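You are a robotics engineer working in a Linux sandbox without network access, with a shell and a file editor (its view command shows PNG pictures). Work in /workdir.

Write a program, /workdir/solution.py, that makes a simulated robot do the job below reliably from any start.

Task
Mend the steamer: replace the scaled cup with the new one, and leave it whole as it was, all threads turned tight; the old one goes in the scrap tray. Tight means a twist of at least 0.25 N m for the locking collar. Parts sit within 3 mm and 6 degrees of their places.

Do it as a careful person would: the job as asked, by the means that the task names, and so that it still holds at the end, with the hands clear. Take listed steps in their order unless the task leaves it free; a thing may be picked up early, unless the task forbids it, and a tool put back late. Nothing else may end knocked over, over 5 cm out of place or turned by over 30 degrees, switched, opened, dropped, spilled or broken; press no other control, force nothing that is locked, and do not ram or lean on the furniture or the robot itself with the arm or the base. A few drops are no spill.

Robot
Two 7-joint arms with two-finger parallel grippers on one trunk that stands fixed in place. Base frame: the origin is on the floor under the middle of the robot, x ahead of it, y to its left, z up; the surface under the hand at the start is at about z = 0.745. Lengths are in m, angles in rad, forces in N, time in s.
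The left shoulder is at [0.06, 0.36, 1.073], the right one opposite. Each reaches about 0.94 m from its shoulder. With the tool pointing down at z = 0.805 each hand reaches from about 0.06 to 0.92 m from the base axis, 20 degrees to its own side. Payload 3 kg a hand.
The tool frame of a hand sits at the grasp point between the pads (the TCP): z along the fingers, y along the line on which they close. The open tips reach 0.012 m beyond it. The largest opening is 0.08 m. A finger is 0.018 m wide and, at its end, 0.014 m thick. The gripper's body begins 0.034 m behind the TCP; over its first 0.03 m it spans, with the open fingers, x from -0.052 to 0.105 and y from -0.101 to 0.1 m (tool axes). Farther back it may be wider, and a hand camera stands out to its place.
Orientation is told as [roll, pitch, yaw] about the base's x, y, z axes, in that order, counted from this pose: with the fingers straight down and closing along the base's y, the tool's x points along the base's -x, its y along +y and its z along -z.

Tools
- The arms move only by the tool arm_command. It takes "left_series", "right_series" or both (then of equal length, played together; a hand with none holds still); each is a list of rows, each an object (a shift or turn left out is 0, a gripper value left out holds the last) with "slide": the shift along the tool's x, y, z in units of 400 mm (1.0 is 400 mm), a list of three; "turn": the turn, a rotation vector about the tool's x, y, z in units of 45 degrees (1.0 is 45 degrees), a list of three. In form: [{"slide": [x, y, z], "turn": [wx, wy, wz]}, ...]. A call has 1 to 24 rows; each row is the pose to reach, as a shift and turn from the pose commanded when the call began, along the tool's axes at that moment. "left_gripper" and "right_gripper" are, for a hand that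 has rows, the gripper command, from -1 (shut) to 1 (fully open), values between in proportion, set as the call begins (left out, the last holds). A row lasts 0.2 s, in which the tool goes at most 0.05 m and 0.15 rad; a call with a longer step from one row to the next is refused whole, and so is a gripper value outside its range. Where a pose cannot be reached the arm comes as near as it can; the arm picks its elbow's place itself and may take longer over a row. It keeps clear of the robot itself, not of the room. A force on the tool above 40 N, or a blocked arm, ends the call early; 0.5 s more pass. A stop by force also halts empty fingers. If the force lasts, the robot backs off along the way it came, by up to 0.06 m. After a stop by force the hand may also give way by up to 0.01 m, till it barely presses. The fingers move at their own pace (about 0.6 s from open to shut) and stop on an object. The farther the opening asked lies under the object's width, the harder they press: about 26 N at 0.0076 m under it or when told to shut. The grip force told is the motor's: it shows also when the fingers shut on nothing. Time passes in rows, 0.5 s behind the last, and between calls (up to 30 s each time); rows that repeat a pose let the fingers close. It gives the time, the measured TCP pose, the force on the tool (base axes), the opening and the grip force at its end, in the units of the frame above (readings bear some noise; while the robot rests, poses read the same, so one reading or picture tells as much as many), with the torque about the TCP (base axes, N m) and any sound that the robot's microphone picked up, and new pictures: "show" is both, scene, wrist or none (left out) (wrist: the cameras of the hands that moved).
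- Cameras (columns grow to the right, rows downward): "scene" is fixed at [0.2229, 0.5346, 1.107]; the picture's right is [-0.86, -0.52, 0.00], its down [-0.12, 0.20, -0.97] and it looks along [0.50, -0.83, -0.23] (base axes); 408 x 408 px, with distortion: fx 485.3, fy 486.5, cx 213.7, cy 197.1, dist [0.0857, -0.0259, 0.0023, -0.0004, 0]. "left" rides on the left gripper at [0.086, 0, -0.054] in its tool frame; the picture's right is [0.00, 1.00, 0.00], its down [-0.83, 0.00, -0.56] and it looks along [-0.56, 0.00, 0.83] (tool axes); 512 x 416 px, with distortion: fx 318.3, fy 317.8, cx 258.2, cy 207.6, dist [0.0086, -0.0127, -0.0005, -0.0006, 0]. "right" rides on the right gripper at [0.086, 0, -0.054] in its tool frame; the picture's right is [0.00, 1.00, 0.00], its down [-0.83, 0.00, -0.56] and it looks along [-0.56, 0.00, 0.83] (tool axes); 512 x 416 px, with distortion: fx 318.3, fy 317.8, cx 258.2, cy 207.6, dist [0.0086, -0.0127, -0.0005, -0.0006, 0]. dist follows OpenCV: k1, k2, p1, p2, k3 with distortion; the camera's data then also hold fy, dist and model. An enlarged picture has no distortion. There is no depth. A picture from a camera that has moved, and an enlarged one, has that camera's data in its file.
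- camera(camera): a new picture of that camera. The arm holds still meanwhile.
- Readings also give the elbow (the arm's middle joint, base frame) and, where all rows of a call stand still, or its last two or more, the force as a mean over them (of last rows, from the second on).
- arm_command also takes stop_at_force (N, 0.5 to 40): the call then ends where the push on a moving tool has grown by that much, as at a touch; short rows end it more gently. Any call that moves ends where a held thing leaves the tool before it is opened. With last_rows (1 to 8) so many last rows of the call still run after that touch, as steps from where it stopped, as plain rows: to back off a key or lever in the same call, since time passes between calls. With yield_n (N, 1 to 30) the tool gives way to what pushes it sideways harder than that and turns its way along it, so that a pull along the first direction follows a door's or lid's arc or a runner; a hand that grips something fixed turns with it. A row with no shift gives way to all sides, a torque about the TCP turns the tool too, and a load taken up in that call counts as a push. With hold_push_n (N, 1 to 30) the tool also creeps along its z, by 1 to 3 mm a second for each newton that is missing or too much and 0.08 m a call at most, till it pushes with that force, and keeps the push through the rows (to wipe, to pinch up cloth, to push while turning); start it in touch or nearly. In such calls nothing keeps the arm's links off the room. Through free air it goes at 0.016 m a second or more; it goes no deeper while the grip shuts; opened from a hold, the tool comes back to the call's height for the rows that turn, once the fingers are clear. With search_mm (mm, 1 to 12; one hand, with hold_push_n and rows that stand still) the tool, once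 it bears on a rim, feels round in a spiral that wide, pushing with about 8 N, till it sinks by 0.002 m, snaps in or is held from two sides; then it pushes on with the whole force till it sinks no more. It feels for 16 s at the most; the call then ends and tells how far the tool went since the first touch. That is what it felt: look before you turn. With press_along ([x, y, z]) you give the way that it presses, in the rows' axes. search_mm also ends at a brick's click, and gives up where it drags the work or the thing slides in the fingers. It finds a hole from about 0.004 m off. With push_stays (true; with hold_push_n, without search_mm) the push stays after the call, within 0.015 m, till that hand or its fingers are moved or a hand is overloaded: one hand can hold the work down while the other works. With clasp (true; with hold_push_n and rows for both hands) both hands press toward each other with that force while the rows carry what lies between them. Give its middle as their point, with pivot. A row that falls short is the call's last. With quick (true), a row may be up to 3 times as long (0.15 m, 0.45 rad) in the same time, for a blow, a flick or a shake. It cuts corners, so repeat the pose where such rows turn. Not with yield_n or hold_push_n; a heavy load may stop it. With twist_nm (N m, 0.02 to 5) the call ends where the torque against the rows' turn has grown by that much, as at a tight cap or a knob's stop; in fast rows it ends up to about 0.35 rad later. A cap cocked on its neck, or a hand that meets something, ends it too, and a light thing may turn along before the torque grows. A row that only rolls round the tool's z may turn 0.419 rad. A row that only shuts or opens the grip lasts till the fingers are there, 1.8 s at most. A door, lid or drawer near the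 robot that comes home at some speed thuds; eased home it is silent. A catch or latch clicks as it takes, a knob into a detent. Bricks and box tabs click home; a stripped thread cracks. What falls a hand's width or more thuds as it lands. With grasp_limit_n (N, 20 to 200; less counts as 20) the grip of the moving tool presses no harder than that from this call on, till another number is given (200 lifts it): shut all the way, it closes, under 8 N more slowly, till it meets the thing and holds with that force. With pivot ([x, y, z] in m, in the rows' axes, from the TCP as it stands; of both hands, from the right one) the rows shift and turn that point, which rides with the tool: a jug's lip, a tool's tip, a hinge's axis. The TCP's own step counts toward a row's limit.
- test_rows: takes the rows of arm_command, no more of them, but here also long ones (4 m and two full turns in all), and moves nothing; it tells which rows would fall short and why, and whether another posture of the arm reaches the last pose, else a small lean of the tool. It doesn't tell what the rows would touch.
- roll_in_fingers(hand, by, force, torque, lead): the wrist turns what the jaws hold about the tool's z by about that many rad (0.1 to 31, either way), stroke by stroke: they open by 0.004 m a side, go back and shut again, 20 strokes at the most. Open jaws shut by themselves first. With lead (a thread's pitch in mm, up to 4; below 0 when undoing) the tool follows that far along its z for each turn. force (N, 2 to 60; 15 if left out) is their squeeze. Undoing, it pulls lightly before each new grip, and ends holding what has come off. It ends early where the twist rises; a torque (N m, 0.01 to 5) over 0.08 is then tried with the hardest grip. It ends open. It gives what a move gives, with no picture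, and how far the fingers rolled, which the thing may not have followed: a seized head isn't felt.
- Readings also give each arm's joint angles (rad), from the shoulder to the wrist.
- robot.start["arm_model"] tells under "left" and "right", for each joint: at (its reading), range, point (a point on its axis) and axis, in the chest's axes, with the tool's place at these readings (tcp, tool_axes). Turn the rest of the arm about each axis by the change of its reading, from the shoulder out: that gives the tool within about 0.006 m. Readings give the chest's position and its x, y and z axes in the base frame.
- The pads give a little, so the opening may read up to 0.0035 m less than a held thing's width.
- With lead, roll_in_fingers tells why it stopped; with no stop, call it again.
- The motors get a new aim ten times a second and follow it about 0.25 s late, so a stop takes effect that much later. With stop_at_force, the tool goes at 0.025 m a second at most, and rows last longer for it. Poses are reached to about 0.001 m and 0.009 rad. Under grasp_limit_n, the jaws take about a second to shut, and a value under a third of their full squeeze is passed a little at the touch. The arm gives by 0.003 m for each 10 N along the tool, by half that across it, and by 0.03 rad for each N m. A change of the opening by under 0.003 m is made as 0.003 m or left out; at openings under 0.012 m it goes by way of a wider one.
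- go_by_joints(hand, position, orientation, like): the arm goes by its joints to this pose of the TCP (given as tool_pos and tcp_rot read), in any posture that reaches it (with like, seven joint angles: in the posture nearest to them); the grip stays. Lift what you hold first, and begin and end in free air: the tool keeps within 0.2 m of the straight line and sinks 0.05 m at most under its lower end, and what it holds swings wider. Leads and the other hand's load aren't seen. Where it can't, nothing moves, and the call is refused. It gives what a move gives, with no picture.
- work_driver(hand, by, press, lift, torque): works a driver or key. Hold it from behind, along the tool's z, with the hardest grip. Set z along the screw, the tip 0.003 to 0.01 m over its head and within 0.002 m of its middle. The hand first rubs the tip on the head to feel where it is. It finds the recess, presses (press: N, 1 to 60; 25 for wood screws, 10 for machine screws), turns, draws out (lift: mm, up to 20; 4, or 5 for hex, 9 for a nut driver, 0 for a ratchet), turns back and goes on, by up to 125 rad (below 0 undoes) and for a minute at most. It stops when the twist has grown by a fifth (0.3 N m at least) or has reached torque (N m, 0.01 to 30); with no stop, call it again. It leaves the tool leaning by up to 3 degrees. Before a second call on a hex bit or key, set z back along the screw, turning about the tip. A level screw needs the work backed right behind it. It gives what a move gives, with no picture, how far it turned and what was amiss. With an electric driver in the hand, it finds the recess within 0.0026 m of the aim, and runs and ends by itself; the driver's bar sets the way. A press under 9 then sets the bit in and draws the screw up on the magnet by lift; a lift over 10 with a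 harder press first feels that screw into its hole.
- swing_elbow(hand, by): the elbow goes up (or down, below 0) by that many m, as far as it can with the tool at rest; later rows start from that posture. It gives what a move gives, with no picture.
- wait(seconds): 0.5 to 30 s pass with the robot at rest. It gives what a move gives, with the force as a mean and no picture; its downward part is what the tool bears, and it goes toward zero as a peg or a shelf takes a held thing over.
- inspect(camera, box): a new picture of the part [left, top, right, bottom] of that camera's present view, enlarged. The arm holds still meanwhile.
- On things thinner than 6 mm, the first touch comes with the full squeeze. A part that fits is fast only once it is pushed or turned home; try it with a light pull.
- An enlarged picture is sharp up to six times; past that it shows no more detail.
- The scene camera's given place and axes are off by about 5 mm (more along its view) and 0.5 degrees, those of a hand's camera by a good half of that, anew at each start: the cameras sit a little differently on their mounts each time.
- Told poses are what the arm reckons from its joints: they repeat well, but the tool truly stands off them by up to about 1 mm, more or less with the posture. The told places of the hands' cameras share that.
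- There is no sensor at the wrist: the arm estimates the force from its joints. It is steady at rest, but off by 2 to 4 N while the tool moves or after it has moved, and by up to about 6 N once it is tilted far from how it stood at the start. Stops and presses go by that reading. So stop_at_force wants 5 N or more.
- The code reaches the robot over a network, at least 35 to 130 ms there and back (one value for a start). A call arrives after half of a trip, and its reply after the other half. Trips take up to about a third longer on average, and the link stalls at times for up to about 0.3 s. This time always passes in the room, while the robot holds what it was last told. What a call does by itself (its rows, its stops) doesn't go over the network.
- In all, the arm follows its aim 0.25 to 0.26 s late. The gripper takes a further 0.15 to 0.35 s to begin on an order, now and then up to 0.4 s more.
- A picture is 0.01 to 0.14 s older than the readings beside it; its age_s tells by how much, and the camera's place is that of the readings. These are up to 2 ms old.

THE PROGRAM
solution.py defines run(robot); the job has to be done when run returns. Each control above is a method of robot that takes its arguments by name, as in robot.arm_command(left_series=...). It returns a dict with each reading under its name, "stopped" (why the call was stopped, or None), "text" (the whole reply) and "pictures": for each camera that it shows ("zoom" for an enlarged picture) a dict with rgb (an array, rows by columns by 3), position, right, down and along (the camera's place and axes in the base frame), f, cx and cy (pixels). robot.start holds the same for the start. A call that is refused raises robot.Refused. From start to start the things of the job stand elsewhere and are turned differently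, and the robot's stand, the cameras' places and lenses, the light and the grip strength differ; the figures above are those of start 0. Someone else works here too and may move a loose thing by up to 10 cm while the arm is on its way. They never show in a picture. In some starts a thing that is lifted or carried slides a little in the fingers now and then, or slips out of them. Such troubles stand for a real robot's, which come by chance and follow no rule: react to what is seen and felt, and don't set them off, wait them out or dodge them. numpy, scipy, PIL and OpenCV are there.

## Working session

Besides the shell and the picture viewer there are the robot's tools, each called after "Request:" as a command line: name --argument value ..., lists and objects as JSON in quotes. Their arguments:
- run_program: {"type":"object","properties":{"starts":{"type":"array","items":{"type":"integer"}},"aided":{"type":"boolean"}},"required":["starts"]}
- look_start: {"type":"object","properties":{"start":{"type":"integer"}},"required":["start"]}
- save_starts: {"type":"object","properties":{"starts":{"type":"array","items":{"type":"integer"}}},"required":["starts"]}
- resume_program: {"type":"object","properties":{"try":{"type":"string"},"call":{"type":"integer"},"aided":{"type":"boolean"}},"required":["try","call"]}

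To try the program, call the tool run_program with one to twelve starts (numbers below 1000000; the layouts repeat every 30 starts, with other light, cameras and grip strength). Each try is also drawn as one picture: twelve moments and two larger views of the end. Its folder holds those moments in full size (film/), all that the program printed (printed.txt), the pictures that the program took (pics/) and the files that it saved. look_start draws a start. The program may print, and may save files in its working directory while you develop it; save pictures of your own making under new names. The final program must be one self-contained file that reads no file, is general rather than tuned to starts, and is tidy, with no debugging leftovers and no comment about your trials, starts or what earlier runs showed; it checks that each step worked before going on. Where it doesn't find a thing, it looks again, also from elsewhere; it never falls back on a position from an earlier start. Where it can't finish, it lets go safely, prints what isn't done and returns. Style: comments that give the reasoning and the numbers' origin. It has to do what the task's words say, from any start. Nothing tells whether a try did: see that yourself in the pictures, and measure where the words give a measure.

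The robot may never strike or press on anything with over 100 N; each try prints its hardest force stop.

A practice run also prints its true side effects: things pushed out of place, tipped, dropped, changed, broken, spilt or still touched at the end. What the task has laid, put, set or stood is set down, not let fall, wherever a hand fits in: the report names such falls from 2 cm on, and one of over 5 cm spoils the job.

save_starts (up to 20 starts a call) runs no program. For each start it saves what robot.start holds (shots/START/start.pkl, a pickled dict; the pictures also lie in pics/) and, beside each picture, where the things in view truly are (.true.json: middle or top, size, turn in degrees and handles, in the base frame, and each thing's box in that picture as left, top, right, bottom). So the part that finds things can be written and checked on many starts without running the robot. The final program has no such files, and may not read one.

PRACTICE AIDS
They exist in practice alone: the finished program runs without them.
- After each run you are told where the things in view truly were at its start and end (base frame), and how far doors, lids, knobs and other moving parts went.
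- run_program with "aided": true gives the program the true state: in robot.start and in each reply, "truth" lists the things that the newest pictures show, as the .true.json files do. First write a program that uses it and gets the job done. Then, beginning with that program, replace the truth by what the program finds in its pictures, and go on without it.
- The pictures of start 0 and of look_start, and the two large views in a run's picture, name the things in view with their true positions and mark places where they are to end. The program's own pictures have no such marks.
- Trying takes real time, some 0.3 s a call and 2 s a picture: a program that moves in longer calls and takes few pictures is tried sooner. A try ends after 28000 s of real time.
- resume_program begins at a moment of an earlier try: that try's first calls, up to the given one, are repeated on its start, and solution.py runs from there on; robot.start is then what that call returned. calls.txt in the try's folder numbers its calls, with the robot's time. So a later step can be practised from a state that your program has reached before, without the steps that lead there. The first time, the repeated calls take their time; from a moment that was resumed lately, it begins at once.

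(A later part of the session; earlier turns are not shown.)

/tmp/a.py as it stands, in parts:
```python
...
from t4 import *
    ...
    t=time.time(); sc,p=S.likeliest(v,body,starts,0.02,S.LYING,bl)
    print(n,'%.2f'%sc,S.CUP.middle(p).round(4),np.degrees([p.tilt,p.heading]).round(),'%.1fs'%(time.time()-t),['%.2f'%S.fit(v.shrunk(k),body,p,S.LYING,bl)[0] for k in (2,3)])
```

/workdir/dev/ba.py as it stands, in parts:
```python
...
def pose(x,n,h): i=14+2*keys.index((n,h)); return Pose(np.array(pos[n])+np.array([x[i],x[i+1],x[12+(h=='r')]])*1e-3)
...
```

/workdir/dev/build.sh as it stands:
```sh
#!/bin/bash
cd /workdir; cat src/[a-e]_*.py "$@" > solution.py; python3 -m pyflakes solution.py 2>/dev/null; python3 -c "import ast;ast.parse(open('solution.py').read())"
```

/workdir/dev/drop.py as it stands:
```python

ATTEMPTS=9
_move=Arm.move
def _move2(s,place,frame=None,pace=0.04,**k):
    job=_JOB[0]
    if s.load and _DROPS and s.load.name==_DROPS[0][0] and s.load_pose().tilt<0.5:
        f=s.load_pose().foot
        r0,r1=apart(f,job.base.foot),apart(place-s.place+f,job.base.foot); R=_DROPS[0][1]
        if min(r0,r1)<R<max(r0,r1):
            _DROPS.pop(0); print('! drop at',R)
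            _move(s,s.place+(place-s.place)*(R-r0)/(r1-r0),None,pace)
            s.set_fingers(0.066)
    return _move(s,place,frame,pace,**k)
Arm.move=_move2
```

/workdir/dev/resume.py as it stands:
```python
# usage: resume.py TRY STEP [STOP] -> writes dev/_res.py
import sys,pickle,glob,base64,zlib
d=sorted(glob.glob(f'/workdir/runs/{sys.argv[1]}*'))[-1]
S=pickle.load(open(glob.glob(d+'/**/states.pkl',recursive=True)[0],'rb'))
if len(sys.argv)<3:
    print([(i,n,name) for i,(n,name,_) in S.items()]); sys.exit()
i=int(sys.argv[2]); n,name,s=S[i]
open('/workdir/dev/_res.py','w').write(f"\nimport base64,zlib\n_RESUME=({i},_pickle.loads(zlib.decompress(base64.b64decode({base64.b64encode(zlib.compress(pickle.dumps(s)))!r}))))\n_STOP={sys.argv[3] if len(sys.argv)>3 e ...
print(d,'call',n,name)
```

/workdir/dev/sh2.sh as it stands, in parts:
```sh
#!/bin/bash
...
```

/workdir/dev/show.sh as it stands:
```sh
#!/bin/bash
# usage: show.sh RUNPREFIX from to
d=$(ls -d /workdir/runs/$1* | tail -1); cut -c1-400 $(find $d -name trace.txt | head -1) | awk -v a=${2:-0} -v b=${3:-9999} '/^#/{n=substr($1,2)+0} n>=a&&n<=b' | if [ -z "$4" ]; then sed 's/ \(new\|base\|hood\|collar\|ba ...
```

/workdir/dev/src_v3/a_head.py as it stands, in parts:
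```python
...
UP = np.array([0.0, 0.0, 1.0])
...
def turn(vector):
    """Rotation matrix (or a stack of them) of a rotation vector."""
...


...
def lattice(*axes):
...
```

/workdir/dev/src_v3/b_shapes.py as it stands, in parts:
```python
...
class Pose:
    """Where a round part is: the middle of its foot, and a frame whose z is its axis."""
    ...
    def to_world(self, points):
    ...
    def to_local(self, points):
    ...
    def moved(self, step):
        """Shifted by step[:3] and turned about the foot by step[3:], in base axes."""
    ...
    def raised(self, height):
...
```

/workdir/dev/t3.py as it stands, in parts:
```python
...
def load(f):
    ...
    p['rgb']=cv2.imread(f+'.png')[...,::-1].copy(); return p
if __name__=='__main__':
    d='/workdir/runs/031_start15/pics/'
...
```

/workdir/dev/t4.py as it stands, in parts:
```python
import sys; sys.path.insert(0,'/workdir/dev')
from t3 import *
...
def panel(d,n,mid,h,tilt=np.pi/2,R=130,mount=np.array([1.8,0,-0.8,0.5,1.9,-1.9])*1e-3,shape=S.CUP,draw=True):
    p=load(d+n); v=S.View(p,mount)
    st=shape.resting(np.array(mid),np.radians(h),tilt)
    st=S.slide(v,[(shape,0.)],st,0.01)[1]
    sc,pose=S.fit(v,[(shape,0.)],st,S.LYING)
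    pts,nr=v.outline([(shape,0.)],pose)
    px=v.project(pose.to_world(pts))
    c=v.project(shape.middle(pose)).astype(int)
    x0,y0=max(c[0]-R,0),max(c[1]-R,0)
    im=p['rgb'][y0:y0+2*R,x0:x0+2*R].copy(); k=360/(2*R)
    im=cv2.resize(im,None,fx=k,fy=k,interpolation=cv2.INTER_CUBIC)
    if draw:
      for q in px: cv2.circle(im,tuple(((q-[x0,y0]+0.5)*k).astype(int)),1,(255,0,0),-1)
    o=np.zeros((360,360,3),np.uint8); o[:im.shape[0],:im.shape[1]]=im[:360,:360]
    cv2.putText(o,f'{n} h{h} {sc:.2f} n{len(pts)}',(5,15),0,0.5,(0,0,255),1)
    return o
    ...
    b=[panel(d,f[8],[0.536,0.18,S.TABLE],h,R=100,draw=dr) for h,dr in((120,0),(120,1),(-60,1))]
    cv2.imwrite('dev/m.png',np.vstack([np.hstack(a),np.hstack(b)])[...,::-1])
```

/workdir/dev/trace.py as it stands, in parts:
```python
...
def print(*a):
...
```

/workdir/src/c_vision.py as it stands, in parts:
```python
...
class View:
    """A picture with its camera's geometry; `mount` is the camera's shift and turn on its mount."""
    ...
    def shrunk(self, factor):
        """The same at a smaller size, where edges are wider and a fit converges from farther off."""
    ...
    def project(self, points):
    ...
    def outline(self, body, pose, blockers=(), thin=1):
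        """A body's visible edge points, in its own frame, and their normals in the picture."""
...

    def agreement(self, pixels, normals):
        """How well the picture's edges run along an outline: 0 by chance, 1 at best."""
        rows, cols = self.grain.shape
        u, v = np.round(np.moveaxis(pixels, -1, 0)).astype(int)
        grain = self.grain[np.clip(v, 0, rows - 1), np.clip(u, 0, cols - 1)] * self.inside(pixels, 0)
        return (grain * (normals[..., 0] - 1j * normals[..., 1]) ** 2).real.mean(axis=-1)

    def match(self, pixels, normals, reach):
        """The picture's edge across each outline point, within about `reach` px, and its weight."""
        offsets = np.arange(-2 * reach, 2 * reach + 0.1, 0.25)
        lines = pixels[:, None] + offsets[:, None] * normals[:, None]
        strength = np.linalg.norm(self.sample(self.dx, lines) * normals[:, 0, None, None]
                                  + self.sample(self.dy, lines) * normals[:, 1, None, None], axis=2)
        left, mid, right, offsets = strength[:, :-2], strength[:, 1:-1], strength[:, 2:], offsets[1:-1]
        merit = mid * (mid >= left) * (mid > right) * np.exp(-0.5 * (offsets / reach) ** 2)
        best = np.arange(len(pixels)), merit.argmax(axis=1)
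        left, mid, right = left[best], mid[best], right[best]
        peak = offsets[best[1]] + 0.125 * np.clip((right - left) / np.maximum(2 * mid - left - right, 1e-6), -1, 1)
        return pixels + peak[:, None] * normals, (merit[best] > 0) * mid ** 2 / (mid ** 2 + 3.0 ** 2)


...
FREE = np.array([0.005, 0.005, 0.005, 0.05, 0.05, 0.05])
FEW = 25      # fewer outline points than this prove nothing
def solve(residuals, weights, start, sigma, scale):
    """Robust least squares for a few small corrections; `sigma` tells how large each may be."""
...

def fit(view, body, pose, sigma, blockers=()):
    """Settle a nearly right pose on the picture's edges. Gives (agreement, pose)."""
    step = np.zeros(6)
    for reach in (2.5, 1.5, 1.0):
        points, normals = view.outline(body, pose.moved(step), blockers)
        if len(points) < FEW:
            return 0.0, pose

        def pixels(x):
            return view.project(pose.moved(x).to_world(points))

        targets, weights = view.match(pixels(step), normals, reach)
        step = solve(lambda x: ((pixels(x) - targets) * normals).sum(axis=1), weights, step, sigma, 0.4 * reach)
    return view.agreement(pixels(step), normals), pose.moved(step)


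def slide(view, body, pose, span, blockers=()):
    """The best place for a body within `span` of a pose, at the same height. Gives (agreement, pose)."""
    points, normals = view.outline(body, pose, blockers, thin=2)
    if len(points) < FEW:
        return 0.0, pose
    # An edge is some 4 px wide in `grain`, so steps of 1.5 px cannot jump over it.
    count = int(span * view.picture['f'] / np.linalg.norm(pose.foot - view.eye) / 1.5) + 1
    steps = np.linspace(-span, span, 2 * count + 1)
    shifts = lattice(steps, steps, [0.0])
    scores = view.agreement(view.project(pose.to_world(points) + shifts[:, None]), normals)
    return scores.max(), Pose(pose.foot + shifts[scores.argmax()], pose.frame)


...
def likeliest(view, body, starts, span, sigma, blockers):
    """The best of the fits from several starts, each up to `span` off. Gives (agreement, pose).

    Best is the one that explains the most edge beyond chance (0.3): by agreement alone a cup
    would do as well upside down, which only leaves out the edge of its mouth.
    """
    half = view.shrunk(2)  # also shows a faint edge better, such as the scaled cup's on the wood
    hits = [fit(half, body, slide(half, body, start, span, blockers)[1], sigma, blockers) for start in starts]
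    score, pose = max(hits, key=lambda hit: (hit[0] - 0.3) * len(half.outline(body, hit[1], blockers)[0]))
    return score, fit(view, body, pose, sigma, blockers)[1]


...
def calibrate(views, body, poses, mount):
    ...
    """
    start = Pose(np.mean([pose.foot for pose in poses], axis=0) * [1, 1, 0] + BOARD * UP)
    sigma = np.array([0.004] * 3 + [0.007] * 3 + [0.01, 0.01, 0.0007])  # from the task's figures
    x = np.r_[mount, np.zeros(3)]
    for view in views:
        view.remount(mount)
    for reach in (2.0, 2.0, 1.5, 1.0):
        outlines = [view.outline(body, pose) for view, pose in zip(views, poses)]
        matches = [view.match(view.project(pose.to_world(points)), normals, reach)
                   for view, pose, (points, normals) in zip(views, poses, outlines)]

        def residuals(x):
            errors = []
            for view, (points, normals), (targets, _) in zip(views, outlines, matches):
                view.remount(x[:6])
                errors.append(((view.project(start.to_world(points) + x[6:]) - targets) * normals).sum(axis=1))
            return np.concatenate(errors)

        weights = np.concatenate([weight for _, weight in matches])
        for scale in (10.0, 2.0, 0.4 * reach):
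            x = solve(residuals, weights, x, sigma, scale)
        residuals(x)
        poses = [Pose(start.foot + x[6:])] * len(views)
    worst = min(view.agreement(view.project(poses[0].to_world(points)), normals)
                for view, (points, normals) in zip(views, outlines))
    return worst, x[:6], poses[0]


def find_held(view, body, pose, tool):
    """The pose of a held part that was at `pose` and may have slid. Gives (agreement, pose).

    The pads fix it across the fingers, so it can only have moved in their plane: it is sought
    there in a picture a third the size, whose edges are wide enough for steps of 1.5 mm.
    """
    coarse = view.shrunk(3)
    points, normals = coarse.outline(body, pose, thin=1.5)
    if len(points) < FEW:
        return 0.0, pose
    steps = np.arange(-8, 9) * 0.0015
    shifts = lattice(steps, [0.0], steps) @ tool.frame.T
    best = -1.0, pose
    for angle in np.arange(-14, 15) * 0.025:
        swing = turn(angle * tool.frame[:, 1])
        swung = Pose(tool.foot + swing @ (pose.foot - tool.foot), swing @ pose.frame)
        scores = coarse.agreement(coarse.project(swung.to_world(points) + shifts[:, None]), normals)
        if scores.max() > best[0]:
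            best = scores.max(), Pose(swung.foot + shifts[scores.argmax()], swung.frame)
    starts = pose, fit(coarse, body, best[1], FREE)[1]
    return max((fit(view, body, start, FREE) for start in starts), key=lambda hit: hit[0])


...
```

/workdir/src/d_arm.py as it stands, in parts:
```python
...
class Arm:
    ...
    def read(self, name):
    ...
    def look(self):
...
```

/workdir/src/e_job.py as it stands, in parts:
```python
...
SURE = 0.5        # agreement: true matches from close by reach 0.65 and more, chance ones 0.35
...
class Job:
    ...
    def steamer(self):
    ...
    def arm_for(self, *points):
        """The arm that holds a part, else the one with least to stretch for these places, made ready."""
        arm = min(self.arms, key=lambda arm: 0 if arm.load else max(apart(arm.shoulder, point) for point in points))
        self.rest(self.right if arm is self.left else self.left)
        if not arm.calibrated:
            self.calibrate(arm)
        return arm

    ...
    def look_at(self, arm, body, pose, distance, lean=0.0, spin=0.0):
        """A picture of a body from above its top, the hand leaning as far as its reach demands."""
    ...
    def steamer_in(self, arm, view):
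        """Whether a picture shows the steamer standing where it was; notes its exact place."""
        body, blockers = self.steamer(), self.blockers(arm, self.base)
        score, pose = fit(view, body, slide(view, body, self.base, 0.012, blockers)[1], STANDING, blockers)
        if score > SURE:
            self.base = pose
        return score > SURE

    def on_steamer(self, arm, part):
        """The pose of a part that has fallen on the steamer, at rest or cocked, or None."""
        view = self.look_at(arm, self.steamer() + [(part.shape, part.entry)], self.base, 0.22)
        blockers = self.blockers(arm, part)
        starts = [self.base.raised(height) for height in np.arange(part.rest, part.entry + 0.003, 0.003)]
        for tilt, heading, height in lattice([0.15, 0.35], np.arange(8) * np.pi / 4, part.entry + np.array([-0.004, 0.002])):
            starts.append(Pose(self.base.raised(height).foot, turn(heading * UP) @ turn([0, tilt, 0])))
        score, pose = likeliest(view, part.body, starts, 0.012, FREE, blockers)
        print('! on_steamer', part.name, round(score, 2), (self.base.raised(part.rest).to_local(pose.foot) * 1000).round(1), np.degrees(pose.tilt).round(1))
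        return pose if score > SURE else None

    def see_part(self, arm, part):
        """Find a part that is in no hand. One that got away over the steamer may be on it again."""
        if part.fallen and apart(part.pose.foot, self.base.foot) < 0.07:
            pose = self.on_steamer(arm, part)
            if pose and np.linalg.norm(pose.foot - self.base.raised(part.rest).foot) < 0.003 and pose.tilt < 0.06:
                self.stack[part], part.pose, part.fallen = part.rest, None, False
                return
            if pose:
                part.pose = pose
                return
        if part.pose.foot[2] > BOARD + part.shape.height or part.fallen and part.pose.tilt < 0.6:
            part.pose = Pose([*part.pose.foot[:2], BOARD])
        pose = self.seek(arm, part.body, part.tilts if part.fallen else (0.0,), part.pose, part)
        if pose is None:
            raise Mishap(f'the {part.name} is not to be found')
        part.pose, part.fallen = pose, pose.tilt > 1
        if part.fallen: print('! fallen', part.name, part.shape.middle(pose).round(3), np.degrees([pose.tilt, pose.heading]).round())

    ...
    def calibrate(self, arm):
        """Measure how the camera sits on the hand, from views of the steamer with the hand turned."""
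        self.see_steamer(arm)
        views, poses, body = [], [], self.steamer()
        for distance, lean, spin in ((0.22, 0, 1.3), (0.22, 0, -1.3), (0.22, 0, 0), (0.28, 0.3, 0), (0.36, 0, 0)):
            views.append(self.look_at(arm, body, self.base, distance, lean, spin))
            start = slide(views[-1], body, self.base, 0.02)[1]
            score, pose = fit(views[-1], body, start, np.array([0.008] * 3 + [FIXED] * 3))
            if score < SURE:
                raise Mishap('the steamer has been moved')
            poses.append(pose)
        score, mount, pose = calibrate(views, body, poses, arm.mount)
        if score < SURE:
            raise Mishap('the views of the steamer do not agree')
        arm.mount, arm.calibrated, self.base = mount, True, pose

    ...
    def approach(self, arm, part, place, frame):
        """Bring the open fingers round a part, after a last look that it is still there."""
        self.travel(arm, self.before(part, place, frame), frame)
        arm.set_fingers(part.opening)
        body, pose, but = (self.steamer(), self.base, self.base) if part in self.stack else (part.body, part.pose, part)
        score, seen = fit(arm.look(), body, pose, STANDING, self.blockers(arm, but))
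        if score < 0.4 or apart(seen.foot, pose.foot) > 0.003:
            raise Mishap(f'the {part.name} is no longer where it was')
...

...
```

```bash
cd /workdir; dev/sh2.sh 037 24 48 sca; ls runs/037_start9/pics | grep png | tr '\n' ' '
```

```text
#24 203.0 r set_fingers<shut_on<grasp [0.7107 0.0099 0.8528] [0.00 -0.00 0.52] F [1 -2 0] w 0.0515 q[0.4 0.9 0.2 1.3 -0.2 1.0 0.1]
#25 205.2 r _move2<go<lift_off [0.7104 0.0109 0.9047] [0.01 -0.00 0.52] F [1 -1 -1] w 0.0515 q[0.4 0.8 0.2 1.3 -0.2 1.1 0.1]
#26 pic right lift_off<fetch<scrap sca=[0.710 0.011 0.878]1y-90 
       find_held 0.74 [0.7103 0.0122 0.8507] tilt 0.9  shift [-0.3 0.6 -0.5]
      1 fits, best fit 0.89 [0.7106 0.0103 0.7532]
! drop at 0.004
#27 206.5 r _move2<go<travel [0.7100 0.0087 0.9045] [0.01 -0.00 0.52] F [2 -1 -2] w 0.0515 q[0.4 0.8 0.2 1.3 -0.2 1.1 0.1]
#28 207.5 r set_fingers<_move2<go [0.7101 0.0087 0.9045] [0.01 -0.00 0.52] F [2 -1 -1] w 0.0655 q[0.4 0.8 0.2 1.3 -0.2 1.1 0.1]
MISHAP the scaled cup slipped out of the fingers
#29 209.0 l back_off<run<run [0.3410 0.3796 1.1443] [0.01 0.00 0.00] F [-1 1 0] w 0.0718 q[0.1 -0.9 -0.1 2.6 -0.1 1.4 0.0]
#30 210.0 r set_fingers<back_off<run [0.7100 0.0087 0.9045] [0.01 -0.00 0.52] F [2 -1 -1] w 0.0715 q[0.4 0.8 0.2 1.3 -0.2 1.1 0.1]
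#31 211.7 r _move2<back_off<run [0.7102 0.0088 0.9448] [0.01 -0.00 0.52] F [0 0 1] w 0.0715 q[0.4 0.8 0.2 1.3 -0.1 1.1 0.1]
#32 214.5 r _move2<go<travel [0.5050 -0.2615 1.1209] [-0.01 -0.00 0.00] F [0 -1 -1] w 0.0715 q[0.1 -0.3 0.1 2.3 0.0 1.2 0.2]
#33 pic right overviews<see_tray<scrap sca=[0.711 0.010 0.826]y-90 
       find_tray [ 0.62625 -0.26125  0.7575 ]
#34 217.4 r _move2<go<travel [0.6937 0.0010 0.9553] [0.01 0.01 0.51] F [0 0 -0] w 0.0715 q[0.4 0.7 0.2 1.4 -0.1 1.1 0.1]
#35 pic right look_at<on_steamer<see_part sca=[0.711 0.010 0.826]y-90 
      48 fits, best fit 0.83 [0.7119 0.0118 0.7978]
! on_steamer scaled cup 0.71 [-11.2   3.8  38.9] 25.8
#37 221.0 r _move2<go<travel [0.6782 -0.0136 0.9099] [0.17 -0.42 0.49] F [2 1 -0] w 0.0715 q[0.2 0.6 0.4 1.9 0.0 0.3 -0.1]
#38 221.8 r set_fingers<approach<grasp [0.6781 -0.0133 0.9099] [0.17 -0.42 0.49] F [1 1 -0] w 0.0715 q[0.2 0.6 0.4 1.9 0.0 0.3 -0.1]
#39 pic right approach<grasp<fetch sca=[0.711 0.010 0.826]y-90 
      1 fits, best fit 0.03 [0.6994 0.0142 0.8364]
MISHAP the scaled cup is no longer where it was
#40 223.4 l back_off<run<run [0.3409 0.3795 1.1442] [0.01 0.00 0.00] F [0 2 1] w 0.0718 q[0.1 -0.9 -0.1 2.6 -0.1 1.4 0.0]
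#41 224.2 r set_fingers<back_off<run [0.6781 -0.0133 0.9099] [0.17 -0.42 0.49] F [1 1 -0] w 0.0715 q[0.2 0.6 0.4 1.9 0.0 0.3 -0.1]
#42 225.9 r _move2<back_off<run [0.6676 -0.0276 0.9461] [0.17 -0.42 0.49] F [0 2 1] w 0.0715 q[0.1 0.5 0.4 2.0 0.1 0.3 -0.2]
#43 228.4 r _move2<go<travel [0.5064 -0.2623 1.1174] [0.01 -0.00 0.00] F [1 -0 -1] w 0.0715 q[-0.0 -0.3 0.2 2.3 0.1 1.2 0.1]
#44 229.4 r _move2<go<travel [0.5067 -0.2612 1.1207] [-0.00 0.00 0.00] F [1 -1 0] w 0.0715 q[-0.0 -0.3 0.2 2.3 0.1 1.2 0.2]
#45 pic right overviews<see_tray<scrap sca=[0.711 0.010 0.826]y-90 
       find_tray [ 0.62625 -0.26125  0.7575 ]
#46 232.2 r _move2<go<travel [0.6929 0.0014 0.9547] [-0.00 0.00 0.52] F [0 -0 0] w 0.0715 q[0.3 0.7 0.4 1.4 -0.3 1.1 0.1]
#47 pic right look_at<on_steamer<see_part sca=[0.711 0.010 0.826]y-90 
      48 fits, best fit 0.84 [0.7120 0.0116 0.7973]
! on_steamer scaled cup 0.7 [-6.1 -7.2 32.8] 21.4
129_right.png 131_right.png 134_right.png 136_right.png 138_right.png 140_right.png 142_right.png 145_right.png 149_right.png 153_right.png 161_right.png 163_right.png 168_right.png 174_right.png 177_right.png 181_right.png 186_right.png 189_right.png 193_right.png 198_right.png 202_right.png 206_right.png 211_right.png 214_right.png 218_right.png 223_right.png 226_right.png 231_right.png 236_right.png 238_right.png 242_right.png 248_right.png 250_right.png 254_right.png 
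```

```bash
cd /workdir; dev/build.sh; cat > dev/t5.py <<'E'
import sys; sys.path.insert(0,'/workdir/dev')
from t3 import *
import pickle,glob
def draw(v,body,pose,bl,c,txt,R=90):
    x0,y0=max(c[0]-R,0),max(c[1]-R,0)
    im=v.picture['rgb'][y0:y0+2*R,x0:x0+2*R].copy(); k=360/(2*R)
    im=cv2.resize(im,None,fx=k,fy=k,interpolation=cv2.INTER_CUBIC)
    n=0
    if pose:
        pts,_=v.outline(body,pose,bl); n=len(pts)
        for q in v.project(pose.to_world(pts)): cv2.circle(im,tuple(((q-[x0,y0]+0.5)*k).astype(int)),1,(255,0,0),-1)
    o=np.zeros((360,360,3),np.uint8); o[:im.shape[0],:im.shape[1]]=im[:360,:360]
    cv2.putText(o,txt+f' n{n}',(5,15),0,0.5,(0,0,255),1); return o
if __name__=='__main__':
  st=pickle.load(open('/workdir/runs/037_start9/states.pkl','rb'))
  mount=np.array([float(x) for x in [l for l in open('/workdir/runs/037_start9/trace.txt') if '   calibrate' in l][0].split('[')[1].split(']')[0].split()])*1e-3
  base=S.Pose([0.7106,0.0103,0.7532]); bl=[(S.BASE,base)]; body=[(S.CUP,0.)]
  rows=[]
  for n in ('163','202'):
    v=S.View(load('/workdir/runs/037_start9/pics/'+n+'_right'),mount)
    c=v.project(base.raised(0.08).foot).astype(int)
    s0,p0=S.likeliest(v,body,[base.raised(0.045)],0.003,S.FREE,bl)
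    starts=[S.Pose(base.raised(h).foot,S.turn(hd*S.UP)@S.turn([0,t,0])) for t,hd,h in S.lattice([0.15,0.35],np.arange(8)*np.pi/4,0.085+np.array([-0.004,0.002]))]
    starts+=[base.raised(h) for h in np.arange(0.045,0.088,0.003)]
    s1,p1=S.likeliest(v,body,starts,0.012,S.FREE,bl)
    rows.append(np.hstack([draw(v,body,None,bl,c,n),draw(v,body,p0,bl,c,'%.2f'%s0),draw(v,body,p1,bl,c,'%.2f'%s1)]))
  cv2.imwrite('dev/m.png',np.vstack(rows)[...,::-1])
E
python3 dev/t5.py
```

```text
(no output)
```

View /workdir/dev/m.png

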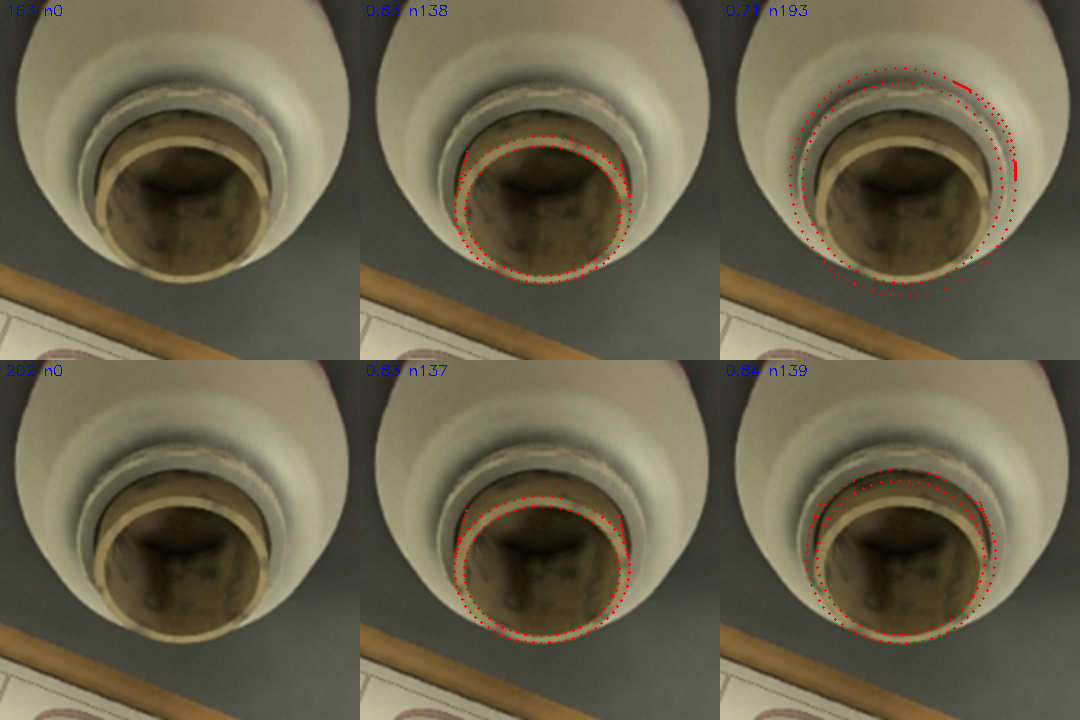

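```bash
cd /workdir; grep -n "fit(" src/*.py; python3 - <<'E'
p='src/c_vision.py'; s=open(p).read()
a=s.index("def fit("); b=s.index("def slide(")
s=s[:a]+'''def misfit(view, points, normals, targets):
    """How far outline points lie off their edges, in px."""
    return ((view.project(points) - targets) * normals).sum(axis=1)


def fit(views, body, pose, sigma, blockers=()):
    """Settle a nearly right pose on the edges in some pictures. Gives (worst agreement, pose)."""
    step = np.zeros(6)
    for reach in (2.5, 1.5, 1.0):
        now = pose.moved(step)
        outlines = [(view, *view.outline(body, now, blockers)) for view in views]
        if min(len(points) for _, points, _ in outlines) < FEW:
            return 0.0, pose
        targets, weights = zip(*(view.match(now.to_world(points), normals, reach) for view, points, normals in outlines))

        def residuals(x):
            return np.concatenate([misfit(view, pose.moved(x).to_world(points), normals, target)
                                   for (view, points, normals), target in zip(outlines, targets)])

        step = solve(residuals, np.concatenate(weights), step, sigma, 0.4 * reach)
    pose = pose.moved(step)
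    return min(view.agreement(pose.to_world(points), normals) for view, points, normals in outlines), pose


'''+s[b:]
s=s.replace('''    def agreement(self, pixels, normals):
        """How well the picture's edges run along an outline: 0 by chance, 1 at best."""
        rows, cols = self.grain.shape
''','''    def agreement(self, points, normals):
        """How well the picture's edges run along an outline: 0 by chance, 1 at best."""
        (rows, cols), pixels = self.grain.shape, self.project(points)
''')
s=s.replace('''    def match(self, pixels, normals, reach):
        """The picture's edge across each outline point, within about `reach` px, and its weight."""
        offsets = np.arange(-2 * reach, 2 * reach + 0.1, 0.25)
''','''    def match(self, points, normals, reach):
        """The picture's edge across each outline point, within about `reach` px, and its weight."""
        pixels, offsets = self.project(points), np.arange(-2 * reach, 2 * reach + 0.1, 0.25)
''')
s=s.replace("view.agreement(view.project(pose.to_world(points) + shifts[:, None]), normals)","view.agreement(pose.to_world(points) + shifts[:, None], normals)")
s=s.replace("coarse.agreement(coarse.project(swung.to_world(points) + shifts[:, None]), normals)","coarse.agreement(swung.to_world(points) + shifts[:, None], normals)")
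s=s.replace("view.match(view.project(pose.to_world(points)), normals, reach)","view.match(pose.to_world(points), normals, reach)")
s=s.replace("errors.append(((view.project(start.to_world(points) + x[6:]) - targets) * normals).sum(axis=1))","errors.append(misfit(view, start.to_world(points) + x[6:], normals, targets))")
s=s.replace('''    worst = min(view.agreement(view.project(poses[0].to_world(points)), normals)
                for view, (points, normals) in zip(views, outlines))''','''    worst = min(view.agreement(poses[0].to_world(points), normals) for view, (points, normals) in zip(views, outlines))''')
s=s.replace("fit(half, body,","fit([half], body,").replace("fit(view, body,","fit([view], body,").replace("fit(coarse, body,","fit([coarse], body,")
open(p,'w').write(s)
p='src/e_job.py'; s=open(p).read()
s=s.replace("fit(view, body,","fit([view], body,").replace("fit(views[-1], body,","fit(views[-1:], body,").replace("fit(arm.look(), body,","fit([arm.look()], body,")
a=s.index("    def on_steamer("); b=s.index("    def see_part(")
s=s[:a]+'''    def on_steamer(self, arm, part):
        """The pose of a part that has fallen on the steamer, at rest or cocked, or None.

        From one side the steamer's own rings would pass for its rim, so it has to fit from two.
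        """
        pile = self.steamer() + [(part.shape, part.entry)]
        views = [self.look_at(arm, pile, self.base, 0.22, spin=spin) for spin in (-1.3, 1.3)]
        coarse, blockers = [view.shrunk(3) for view in views], self.blockers(arm, part)
        starts = [self.base.raised(height) for height in np.arange(part.rest, part.entry + 0.003, 0.004)]
        for tilt, heading in lattice([0.12, 0.25, 0.4, 0.6], np.arange(12) * np.pi / 6):
            cocked = Pose(self.base.raised(part.entry).foot, turn(heading * UP) @ turn([0, tilt, 0]))
            starts.append(slide(coarse[0], part.body, cocked, 0.015, blockers)[1])
        poses = [fit(coarse, part.body, start, FREE, blockers)[1] for start in starts]
        score, pose = max((fit(views, part.body, pose, FREE, blockers) for pose in poses), key=lambda hit: hit[0])
        print('! on_steamer', part.name, round(score, 2), (self.base.raised(part.rest).to_local(pose.foot) * 1000).round(1), np.degrees(pose.tilt).round(1))
        return pose if score > SURE else None

'''+s[b:]
open(p,'w').write(s)
E
sed -i 's/S.fit(v,/S.fit([v],/g; s/S.fit(v.shrunk(k),/S.fit([v.shrunk(k)],/' dev/t3.py dev/t4.py /tmp/a.py; dev/build.sh; python3 /tmp/a.py | head -3; dev/build.sh dev/trace.py dev/drop.py dev/_res.py
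```

```text
src/c_vision.py:106:def fit(view, body, pose, sigma, blockers=()):
src/c_vision.py:151:    hits = [fit(half, body, slide(half, body, start, span, blockers)[1], sigma, blockers) for start in starts]
src/c_vision.py:153:    return score, fit(view, body, pose, sigma, blockers)[1]
src/c_vision.py:214:    starts = pose, fit(coarse, body, best[1], FREE)[1]
src/c_vision.py:215:    return max((fit(view, body, start, FREE) for start in starts), key=lambda hit: hit[0])
src/e_job.py:202:        score, pose = fit(view, body, slide(view, body, self.base, 0.012, blockers)[1], STANDING, blockers)
src/e_job.py:278:            score, pose = fit(views[-1], body, start, np.array([0.008] * 3 + [FIXED] * 3))
src/e_job.py:326:        score, seen = fit(arm.look(), body, pose, STANDING, self.blockers(arm, but))
149 0.75 [ 0.7264 -0.188   0.7794] [  90. -106.] 0.7s ['0.74', '0.72']
153 0.84 [ 0.7261 -0.1871  0.7785] [  90. -106.] 1.3s ['0.84', '0.83']
155 0.85 [ 0.7262 -0.1869  0.7785] [  90. -106.] 1.3s ['0.85', '0.84']
```

Request:
resume_program --try "034_start9" --call 100 --aided true

```text
start 9: the program ran to its end; ended at 311 s after 95 calls; force stops 0; side effects: none; picture: runs/038_start9/film.png
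truly, at the start (base frame, m): new cup middle [0.714, 0.179, 0.781], turned 0.0 degrees; vent lid middle [0.71, 0.01, 0.872], turned -90.0 degrees; locking collar middle [0.71, 0.01, 0.866], turned -90.0 degrees; face hood middle [0.71, 0.01, 0.935], turned -90.0 degrees; scrap top [0.625, -0.265, 0.758], turned -90.0 degrees; scrap tray middle [0.625, -0.265, 0.765], turned -90.0 degrees; steamer base middle [0.71, 0.01, 0.796], turned -90.0 degrees
truly, at the end (base frame, m): new cup middle [0.711, 0.01, 0.826], turned -13.0 degrees; herb basket middle [0.38, -0.178, 0.759], turned -133.0 degrees; vent lid middle [0.38, -0.179, 0.78], turned -132.0 degrees; locking collar middle [0.709, 0.39, 0.781], turned 26.0 degrees; face hood middle [0.449, -0.028, 0.789], turned -108.0 degrees; scaled cup middle [0.625, -0.262, 0.785], turned -101.0 degrees; scrap top [0.625, -0.265, 0.758], turned -90.0 degrees; steamer base middle [0.711, 0.01, 0.796], turned -90.0 degrees; grey work board middle [0.69, -0.01, 0.749], turned -90.0 degrees; leaflet middle [0.96, -0.11, 0.878], turned -90.0 degrees; scrap tray middle [0.625, -0.265, 0.765], turned -90.0 degrees
[26] ! drop at 0.004
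[28] MISHAP the scaled cup slipped out of the fingers
[37] ! on_steamer scaled cup 0.85 [-0.8 -2.  31.2] 15.4
[45] ! drop at 0.012
[47] MISHAP the scaled cup slipped out of the fingers
[57] ! on_steamer scaled cup 0.75 [-6.8 -6.4 37.9] 41.0
```

```bash
cd /workdir; dev/sh2.sh 038 33 75 sca | cut -c1-170
```

```text
#33 pic right overviews<see_tray<scrap sca=[0.712 0.014 0.856]15y-89 
       find_tray [ 0.62625 -0.26125  0.7575 ]
#34 217.6 r _move2<go<travel [0.6970 0.0243 0.9546] [-0.00 0.01 -0.79] F [1 1 -1] w 0.0725 q[0.4 0.7 0.2 1.3 -0.1 1.1 1.4]
#35 pic right look_at<on_steamer<see_part sca=[0.712 0.014 0.856]15y-89 
#36 222.7 r _move2<go<travel [0.7157 -0.0085 0.9557] [-0.01 0.00 1.82] F [1 0 -0] w 0.0725 q[0.1 0.8 0.5 1.3 -0.4 1.2 -1.1]
#37 pic right look_at<on_steamer<see_part sca=[0.712 0.014 0.856]15y-89 
      118 fits, best fit 0.85 [0.7100 0.0084 0.8296]
! on_steamer scaled cup 0.85 [-0.8 -2.  31.2] 15.4
#39 229.9 r _move2<go<travel [0.7138 0.0285 0.9092] [-0.18 0.12 0.51] F [0 -0 0] w 0.0725 q[0.5 1.0 0.2 0.9 -0.4 1.4 0.2]
#40 230.7 r set_fingers<approach<grasp [0.7138 0.0285 0.9094] [-0.18 0.12 0.51] F [0 -1 0] w 0.0725 q[0.5 1.0 0.2 0.9 -0.4 1.4 0.2]
#41 pic right approach<grasp<fetch sca=[0.712 0.014 0.856]15y-89 
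      1 fits, best fit 0.79 [0.7100 0.0083 0.8294]
#42 232.7 r _move2<approach<grasp [0.7149 0.0220 0.8827] [-0.18 0.12 0.51] F [1 -0 0] w 0.0725 q[0.4 1.0 0.2 1.0 -0.4 1.3 0.2]
#43 234.6 r set_fingers<shut_on<grasp [0.7150 0.0218 0.8827] [-0.18 0.12 0.51] F [1 -0 -0] w 0.0515 q[0.4 1.0 0.2 1.0 -0.4 1.3 0.2]
#44 235.9 r _move2<go<lift_off [0.7151 0.0228 0.9034] [-0.18 0.12 0.51] F [0 0 -1] w 0.0515 q[0.5 1.0 0.2 0.9 -0.4 1.4 0.2]
#45 pic right lift_off<fetch<scrap sca=[0.713 0.015 0.877]15y-89 
       find_held 0.74 [0.7107 0.0093 0.8499] tilt 15.4  shift [-0.5 -0.3 0.3]
      1 fits, best fit 0.91 [0.7107 0.0106 0.7532]
! drop at 0.012
#46 237.5 r _move2<go<travel [0.7118 0.0124 0.9032] [-0.18 0.12 0.51] F [1 -1 -1] w 0.0515 q[0.4 1.0 0.3 1.0 -0.4 1.3 0.2]
#47 238.5 r set_fingers<_move2<go [0.7118 0.0124 0.9033] [-0.18 0.12 0.51] F [1 -1 -1] w 0.0663 q[0.4 1.0 0.3 1.0 -0.4 1.3 0.2]
MISHAP the scaled cup slipped out of the fingers
#48 240.0 l back_off<run<run [0.3405 0.3795 1.1441] [0.01 0.00 -0.00] F [0 1 -1] w 0.0718 q[0.1 -0.9 -0.1 2.6 -0.1 1.4 0.0]
#49 241.2 r set_fingers<back_off<run [0.7118 0.0124 0.9032] [-0.18 0.12 0.51] F [1 -1 -1] w 0.0723 q[0.4 1.0 0.3 1.0 -0.4 1.3 0.2]
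#50 242.7 r _move2<back_off<run [0.7121 0.0209 0.9420] [-0.18 0.12 0.51] F [1 -0 0] w 0.0723 q[0.4 0.9 0.3 0.9 -0.4 1.4 0.2]
#51 245.3 r _move2<go<travel [0.5072 -0.2607 1.1228] [-0.00 0.00 0.00] F [1 -0 -1] w 0.0723 q[0.0 -0.3 0.2 2.3 0.1 1.2 0.2]
#52 246.3 r _move2<go<travel [0.5067 -0.2615 1.1193] [-0.01 -0.00 0.00] F [0 -1 -0] w 0.0723 q[0.0 -0.3 0.2 2.3 0.1 1.2 0.2]
#53 pic right overviews<see_tray<scrap sca=[0.717 0.015 0.856]41y-74 
       find_tray [ 0.62625 -0.26125  0.7575 ]
#54 249.0 r _move2<go<travel [0.6977 0.0243 0.9545] [-0.01 0.00 -0.79] F [0 -2 0] w 0.0723 q[0.4 0.8 0.3 1.3 -0.2 1.1 1.4]
#55 pic right look_at<on_steamer<see_part sca=[0.717 0.015 0.856]41y-74 
#56 254.1 r _move2<go<travel [0.7159 -0.0084 0.9555] [-0.01 -0.00 1.82] F [1 0 0] w 0.0723 q[0.1 0.8 0.7 1.3 -0.5 1.2 -1.1]
#57 pic right look_at<on_steamer<see_part sca=[0.717 0.015 0.856]41y-74 
      118 fits, best fit 0.75 [0.7039 0.0042 0.8361]
! on_steamer scaled cup 0.75 [-6.8 -6.4 37.9] 41.0
#59 263.7 r _move2<go<travel [0.7290 0.0365 0.9170] [-0.16 0.06 0.56] F [1 -1 0] w 0.0723 q[0.4 1.0 0.3 0.9 -0.5 1.4 0.2]
#60 264.4 r set_fingers<approach<grasp [0.7292 0.0363 0.9170] [-0.16 0.06 0.56] F [1 -1 0] w 0.0723 q[0.4 1.0 0.3 0.9 -0.5 1.4 0.1]
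#61 pic right approach<grasp<fetch sca=[0.717 0.015 0.856]41y-74 
      1 fits, best fit 0.64 [0.7039 0.0043 0.8358]
#62 266.9 r _move2<approach<grasp [0.7309 0.0296 0.8787] [-0.16 0.06 0.56] F [1 1 -0] w 0.0723 q[0.4 1.1 0.3 0.9 -0.5 1.3 0.2]
#63 268.5 r set_fingers<shut_on<grasp [0.7310 0.0294 0.8787] [-0.16 0.06 0.56] F [1 1 -0] w 0.051 q[0.4 1.1 0.3 0.9 -0.5 1.3 0.2]
#64 269.7 r _move2<go<lift_off [0.7309 0.0298 0.8937] [-0.16 0.06 0.56] F [0 0 -0] w 0.051 q[0.4 1.0 0.3 0.9 -0.5 1.3 0.2]
#65 pic right lift_off<fetch<scrap sca=[0.717 0.016 0.871]42y-74 
       find_held 0.81 [0.7052 0.0050 0.8506] tilt 40.2  shift [-1.4 -0.3 0.4]
      1 fits, best fit 0.86 [0.7106 0.0107 0.7532]
#66 271.1 r _move2<go<travel [0.7312 0.0296 0.9039] [-0.16 0.06 0.56] F [0 1 -1] w 0.051 q[0.4 1.0 0.3 0.9 -0.5 1.3 0.1]
#67 273.1 r _move2<go<travel [0.6788 -0.0952 0.9050] [0.02 -0.62 0.40] F [0 1 -2] w 0.051 q[0.2 0.5 0.1 2.1 -0.8 -0.1 0.6]
#68 274.6 r _move2<go<travel [0.6779 -0.0953 0.8247] [0.02 -0.63 0.40] F [0 1 0] w 0.051 q[0.5 0.7 -0.2 2.0 -0.7 -0.3 0.7]
#70 275.7 r _move2<go<travel [0.6778 -0.0953 0.8343] [0.02 -0.63 0.40] F [1 1 -1] w 0.051 q[0.5 0.7 -0.2 2.0 -0.7 -0.2 0.7]
#71 277.9 r _move2<go<travel [0.6259 -0.2626 0.8400] [0.02 -0.62 0.17] F [2 0 -1] w 0.051 q[0.6 0.6 -0.5 2.4 -0.7 -0.5 0.7]
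#72 pic right set_down<carry_away<scrap sca=[0.625 -0.263 0.811]1y-101 
       find_held 0.82 [0.6258 -0.2621 0.7839] tilt 0.7  shift [0.4 -0.4 -0.1]
#73 279.5 r _move2<go<set_down [0.6271 -0.2621 0.8249] [0.03 -0.61 0.15] F [1 1 -1] w 0.051 q[0.5 0.6 -0.5 2.4 -0.6 -0.5 0.7]
#74 281.0 r _move2<lower<set_down [0.6272 -0.2618 0.8154] [0.03 -0.61 0.15] F [1 1 1] w 0.051 q[0.5 0.6 -0.5 2.4 -0.6 -0.5 0.7] stopped in row 5 (right hand): force
#75 282.1 r set_fingers<let_go<set_down [0.6272 -0.2618 0.8153] [0.03 -0.61 0.15] F [2 1 -0] w 0.072 q[0.5 0.6 -0.5 2.4 -0.6 -0.5 0.7]
```

View /workdir/runs/038_start9/film.png

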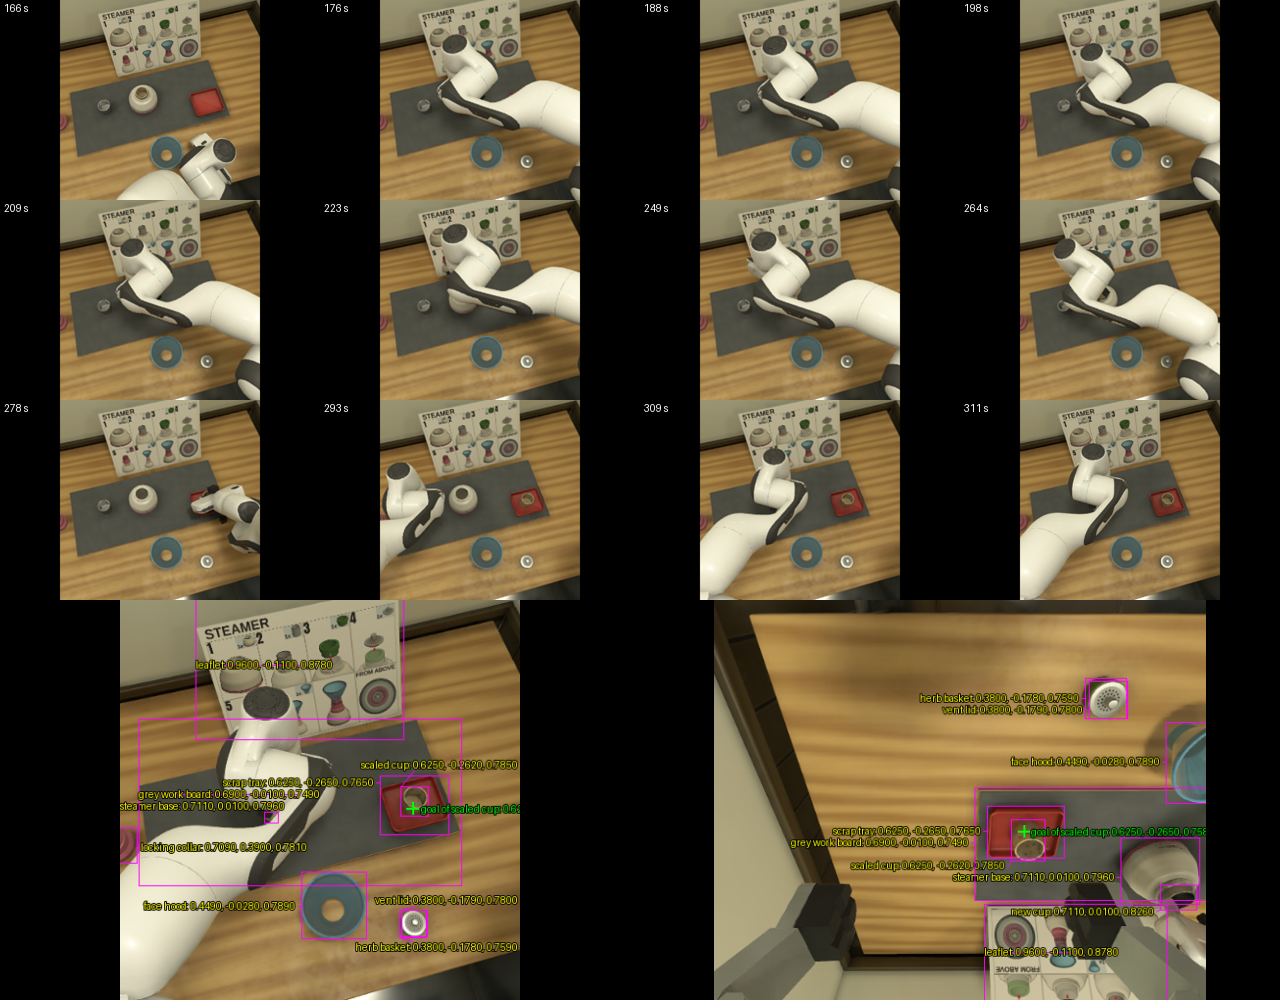

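```bash
cd /workdir; cat > dev/dr.sh <<'E'
#!/bin/bash
# dr.sh TRY STEP STOP DROPS
cd /workdir; python3 dev/resume.py $1 $2 $3; echo "_DROPS=$4" >> dev/_res.py; dev/build.sh dev/trace.py dev/drop.py dev/_res.py
E
chmod +x dev/dr.sh; sed -i "s/    if s.load and _DROPS and s.load.name==_DROPS\[0\]\[0\] and s.load_pose().tilt<0.5:/    while s.load and s.load.name=='new cup' and _DROPS and _DROPS[0][0]=='scaled cup': _DROPS.pop(0)\n    if s.load and _DROPS and s.load.name==_DROPS[0][0] and s.load_pose().tilt<0.8:/" dev/drop.py; dev/dr.sh 034_start9 4 5 "[('scaled cup',0.035),('new cup',0.045)]"
```

```text
/workdir/runs/034_start9 call 100 scrap the scaled cup
```

Request:
resume_program --try "034_start9" --call 100 --aided true

```text
start 9: the program ran to its end; ended at 618 s after 249 calls; force stops 0; side effects: none; picture: runs/039_start9/film.png
truly, at the start (base frame, m): new cup middle [0.714, 0.179, 0.781], turned 0.0 degrees; vent lid middle [0.71, 0.01, 0.872], turned -90.0 degrees; locking collar middle [0.71, 0.01, 0.866], turned -90.0 degrees; face hood middle [0.71, 0.01, 0.935], turned -90.0 degrees; scrap top [0.625, -0.265, 0.758], turned -90.0 degrees; scrap tray middle [0.625, -0.265, 0.765], turned -90.0 degrees; steamer base middle [0.71, 0.01, 0.796], turned -90.0 degrees
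truly, at the end (base frame, m): new cup middle [0.639, 0.006, 0.78], turned -100.0 degrees; herb basket middle [0.38, -0.178, 0.759], turned -133.0 degrees; vent lid middle [0.38, -0.179, 0.78], turned -132.0 degrees; face hood middle [0.449, -0.028, 0.789], turned -108.0 degrees; scaled cup middle [0.627, -0.262, 0.785], turned -149.0 degrees; scrap top [0.625, -0.265, 0.758], turned -90.0 degrees; steamer base middle [0.741, 0.026, 0.796], turned -121.0 degrees; grey work board middle [0.69, -0.01, 0.749], turned -90.0 degrees; leaflet middle [0.96, -0.11, 0.878], turned -90.0 degrees; scrap tray middle [0.625, -0.265, 0.765], turned -90.0 degrees
[26] ! drop at 0.035
[28] MISHAP the scaled cup slipped out of the fingers
[38] ! on_steamer scaled cup 0.38 [ 1.5  0.8 -0.8] 2.6
[42] ! fallen scaled cup [ 0.737 -0.017  0.779] [ 90. -24.]
[46] MISHAP the right arm cannot get to [ 0.74 -0.02  0.83]
[55] ! on_steamer scaled cup 0.18 [14.8 15.5 36.2] 33.6
[61] ! fallen scaled cup [ 0.658 -0.125  0.779] [180.  -1.]
[85] ! fallen scaled cup [0.49  0.184 0.771] [ 90. 161.]
[112] MISHAP the scaled cup is no longer where it was
[149] ! drop at 0.045
[151] MISHAP the new cup slipped out of the fingers
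[158] ! on_steamer new cup 0.12 [-15.3 -15.6  38.2] 34.8
[160] ! fallen new cup [0.732 0.063 0.78 ] [180.   0.]
[165] MISHAP the new cup is no longer where it was
[172] ! on_steamer new cup 0.12 [16.9 19.7 40.7] 37.7
[176] ! fallen new cup [0.716 0.058 0.78 ] [180.  -0.]
[180] MISHAP the new cup is no longer where it was
[187] ! on_steamer new cup 0.12 [-13.3 -10.2  43.7] 33.2
[189] ! fallen new cup [0.738 0.063 0.772] [180.   0.]
[194] MISHAP the new cup is no longer where it was
[201] ! on_steamer new cup 0.12 [-12.9 -10.8  42.6] 32.5
[205] MISHAP the new cup is not to be found
[212] ! on_steamer new cup 0.16 [-22.1 -14.5  40.4] 21.1
[216] MISHAP the new cup is not to be found
[223] ! on_steamer new cup 0.13 [-12.7 -11.8  43.2] 31.9
[227] MISHAP the new cup is not to be found
[234] ! on_steamer new cup 0.16 [-20.1 -14.3  41.9] 26.3
[238] MISHAP the new cup is not to be found
[245] ! on_steamer new cup 0.12 [-13.9 -11.3  43.3] 33.6
[249] MISHAP the new cup is not to be found
[249] Not done: put on the new cup
```

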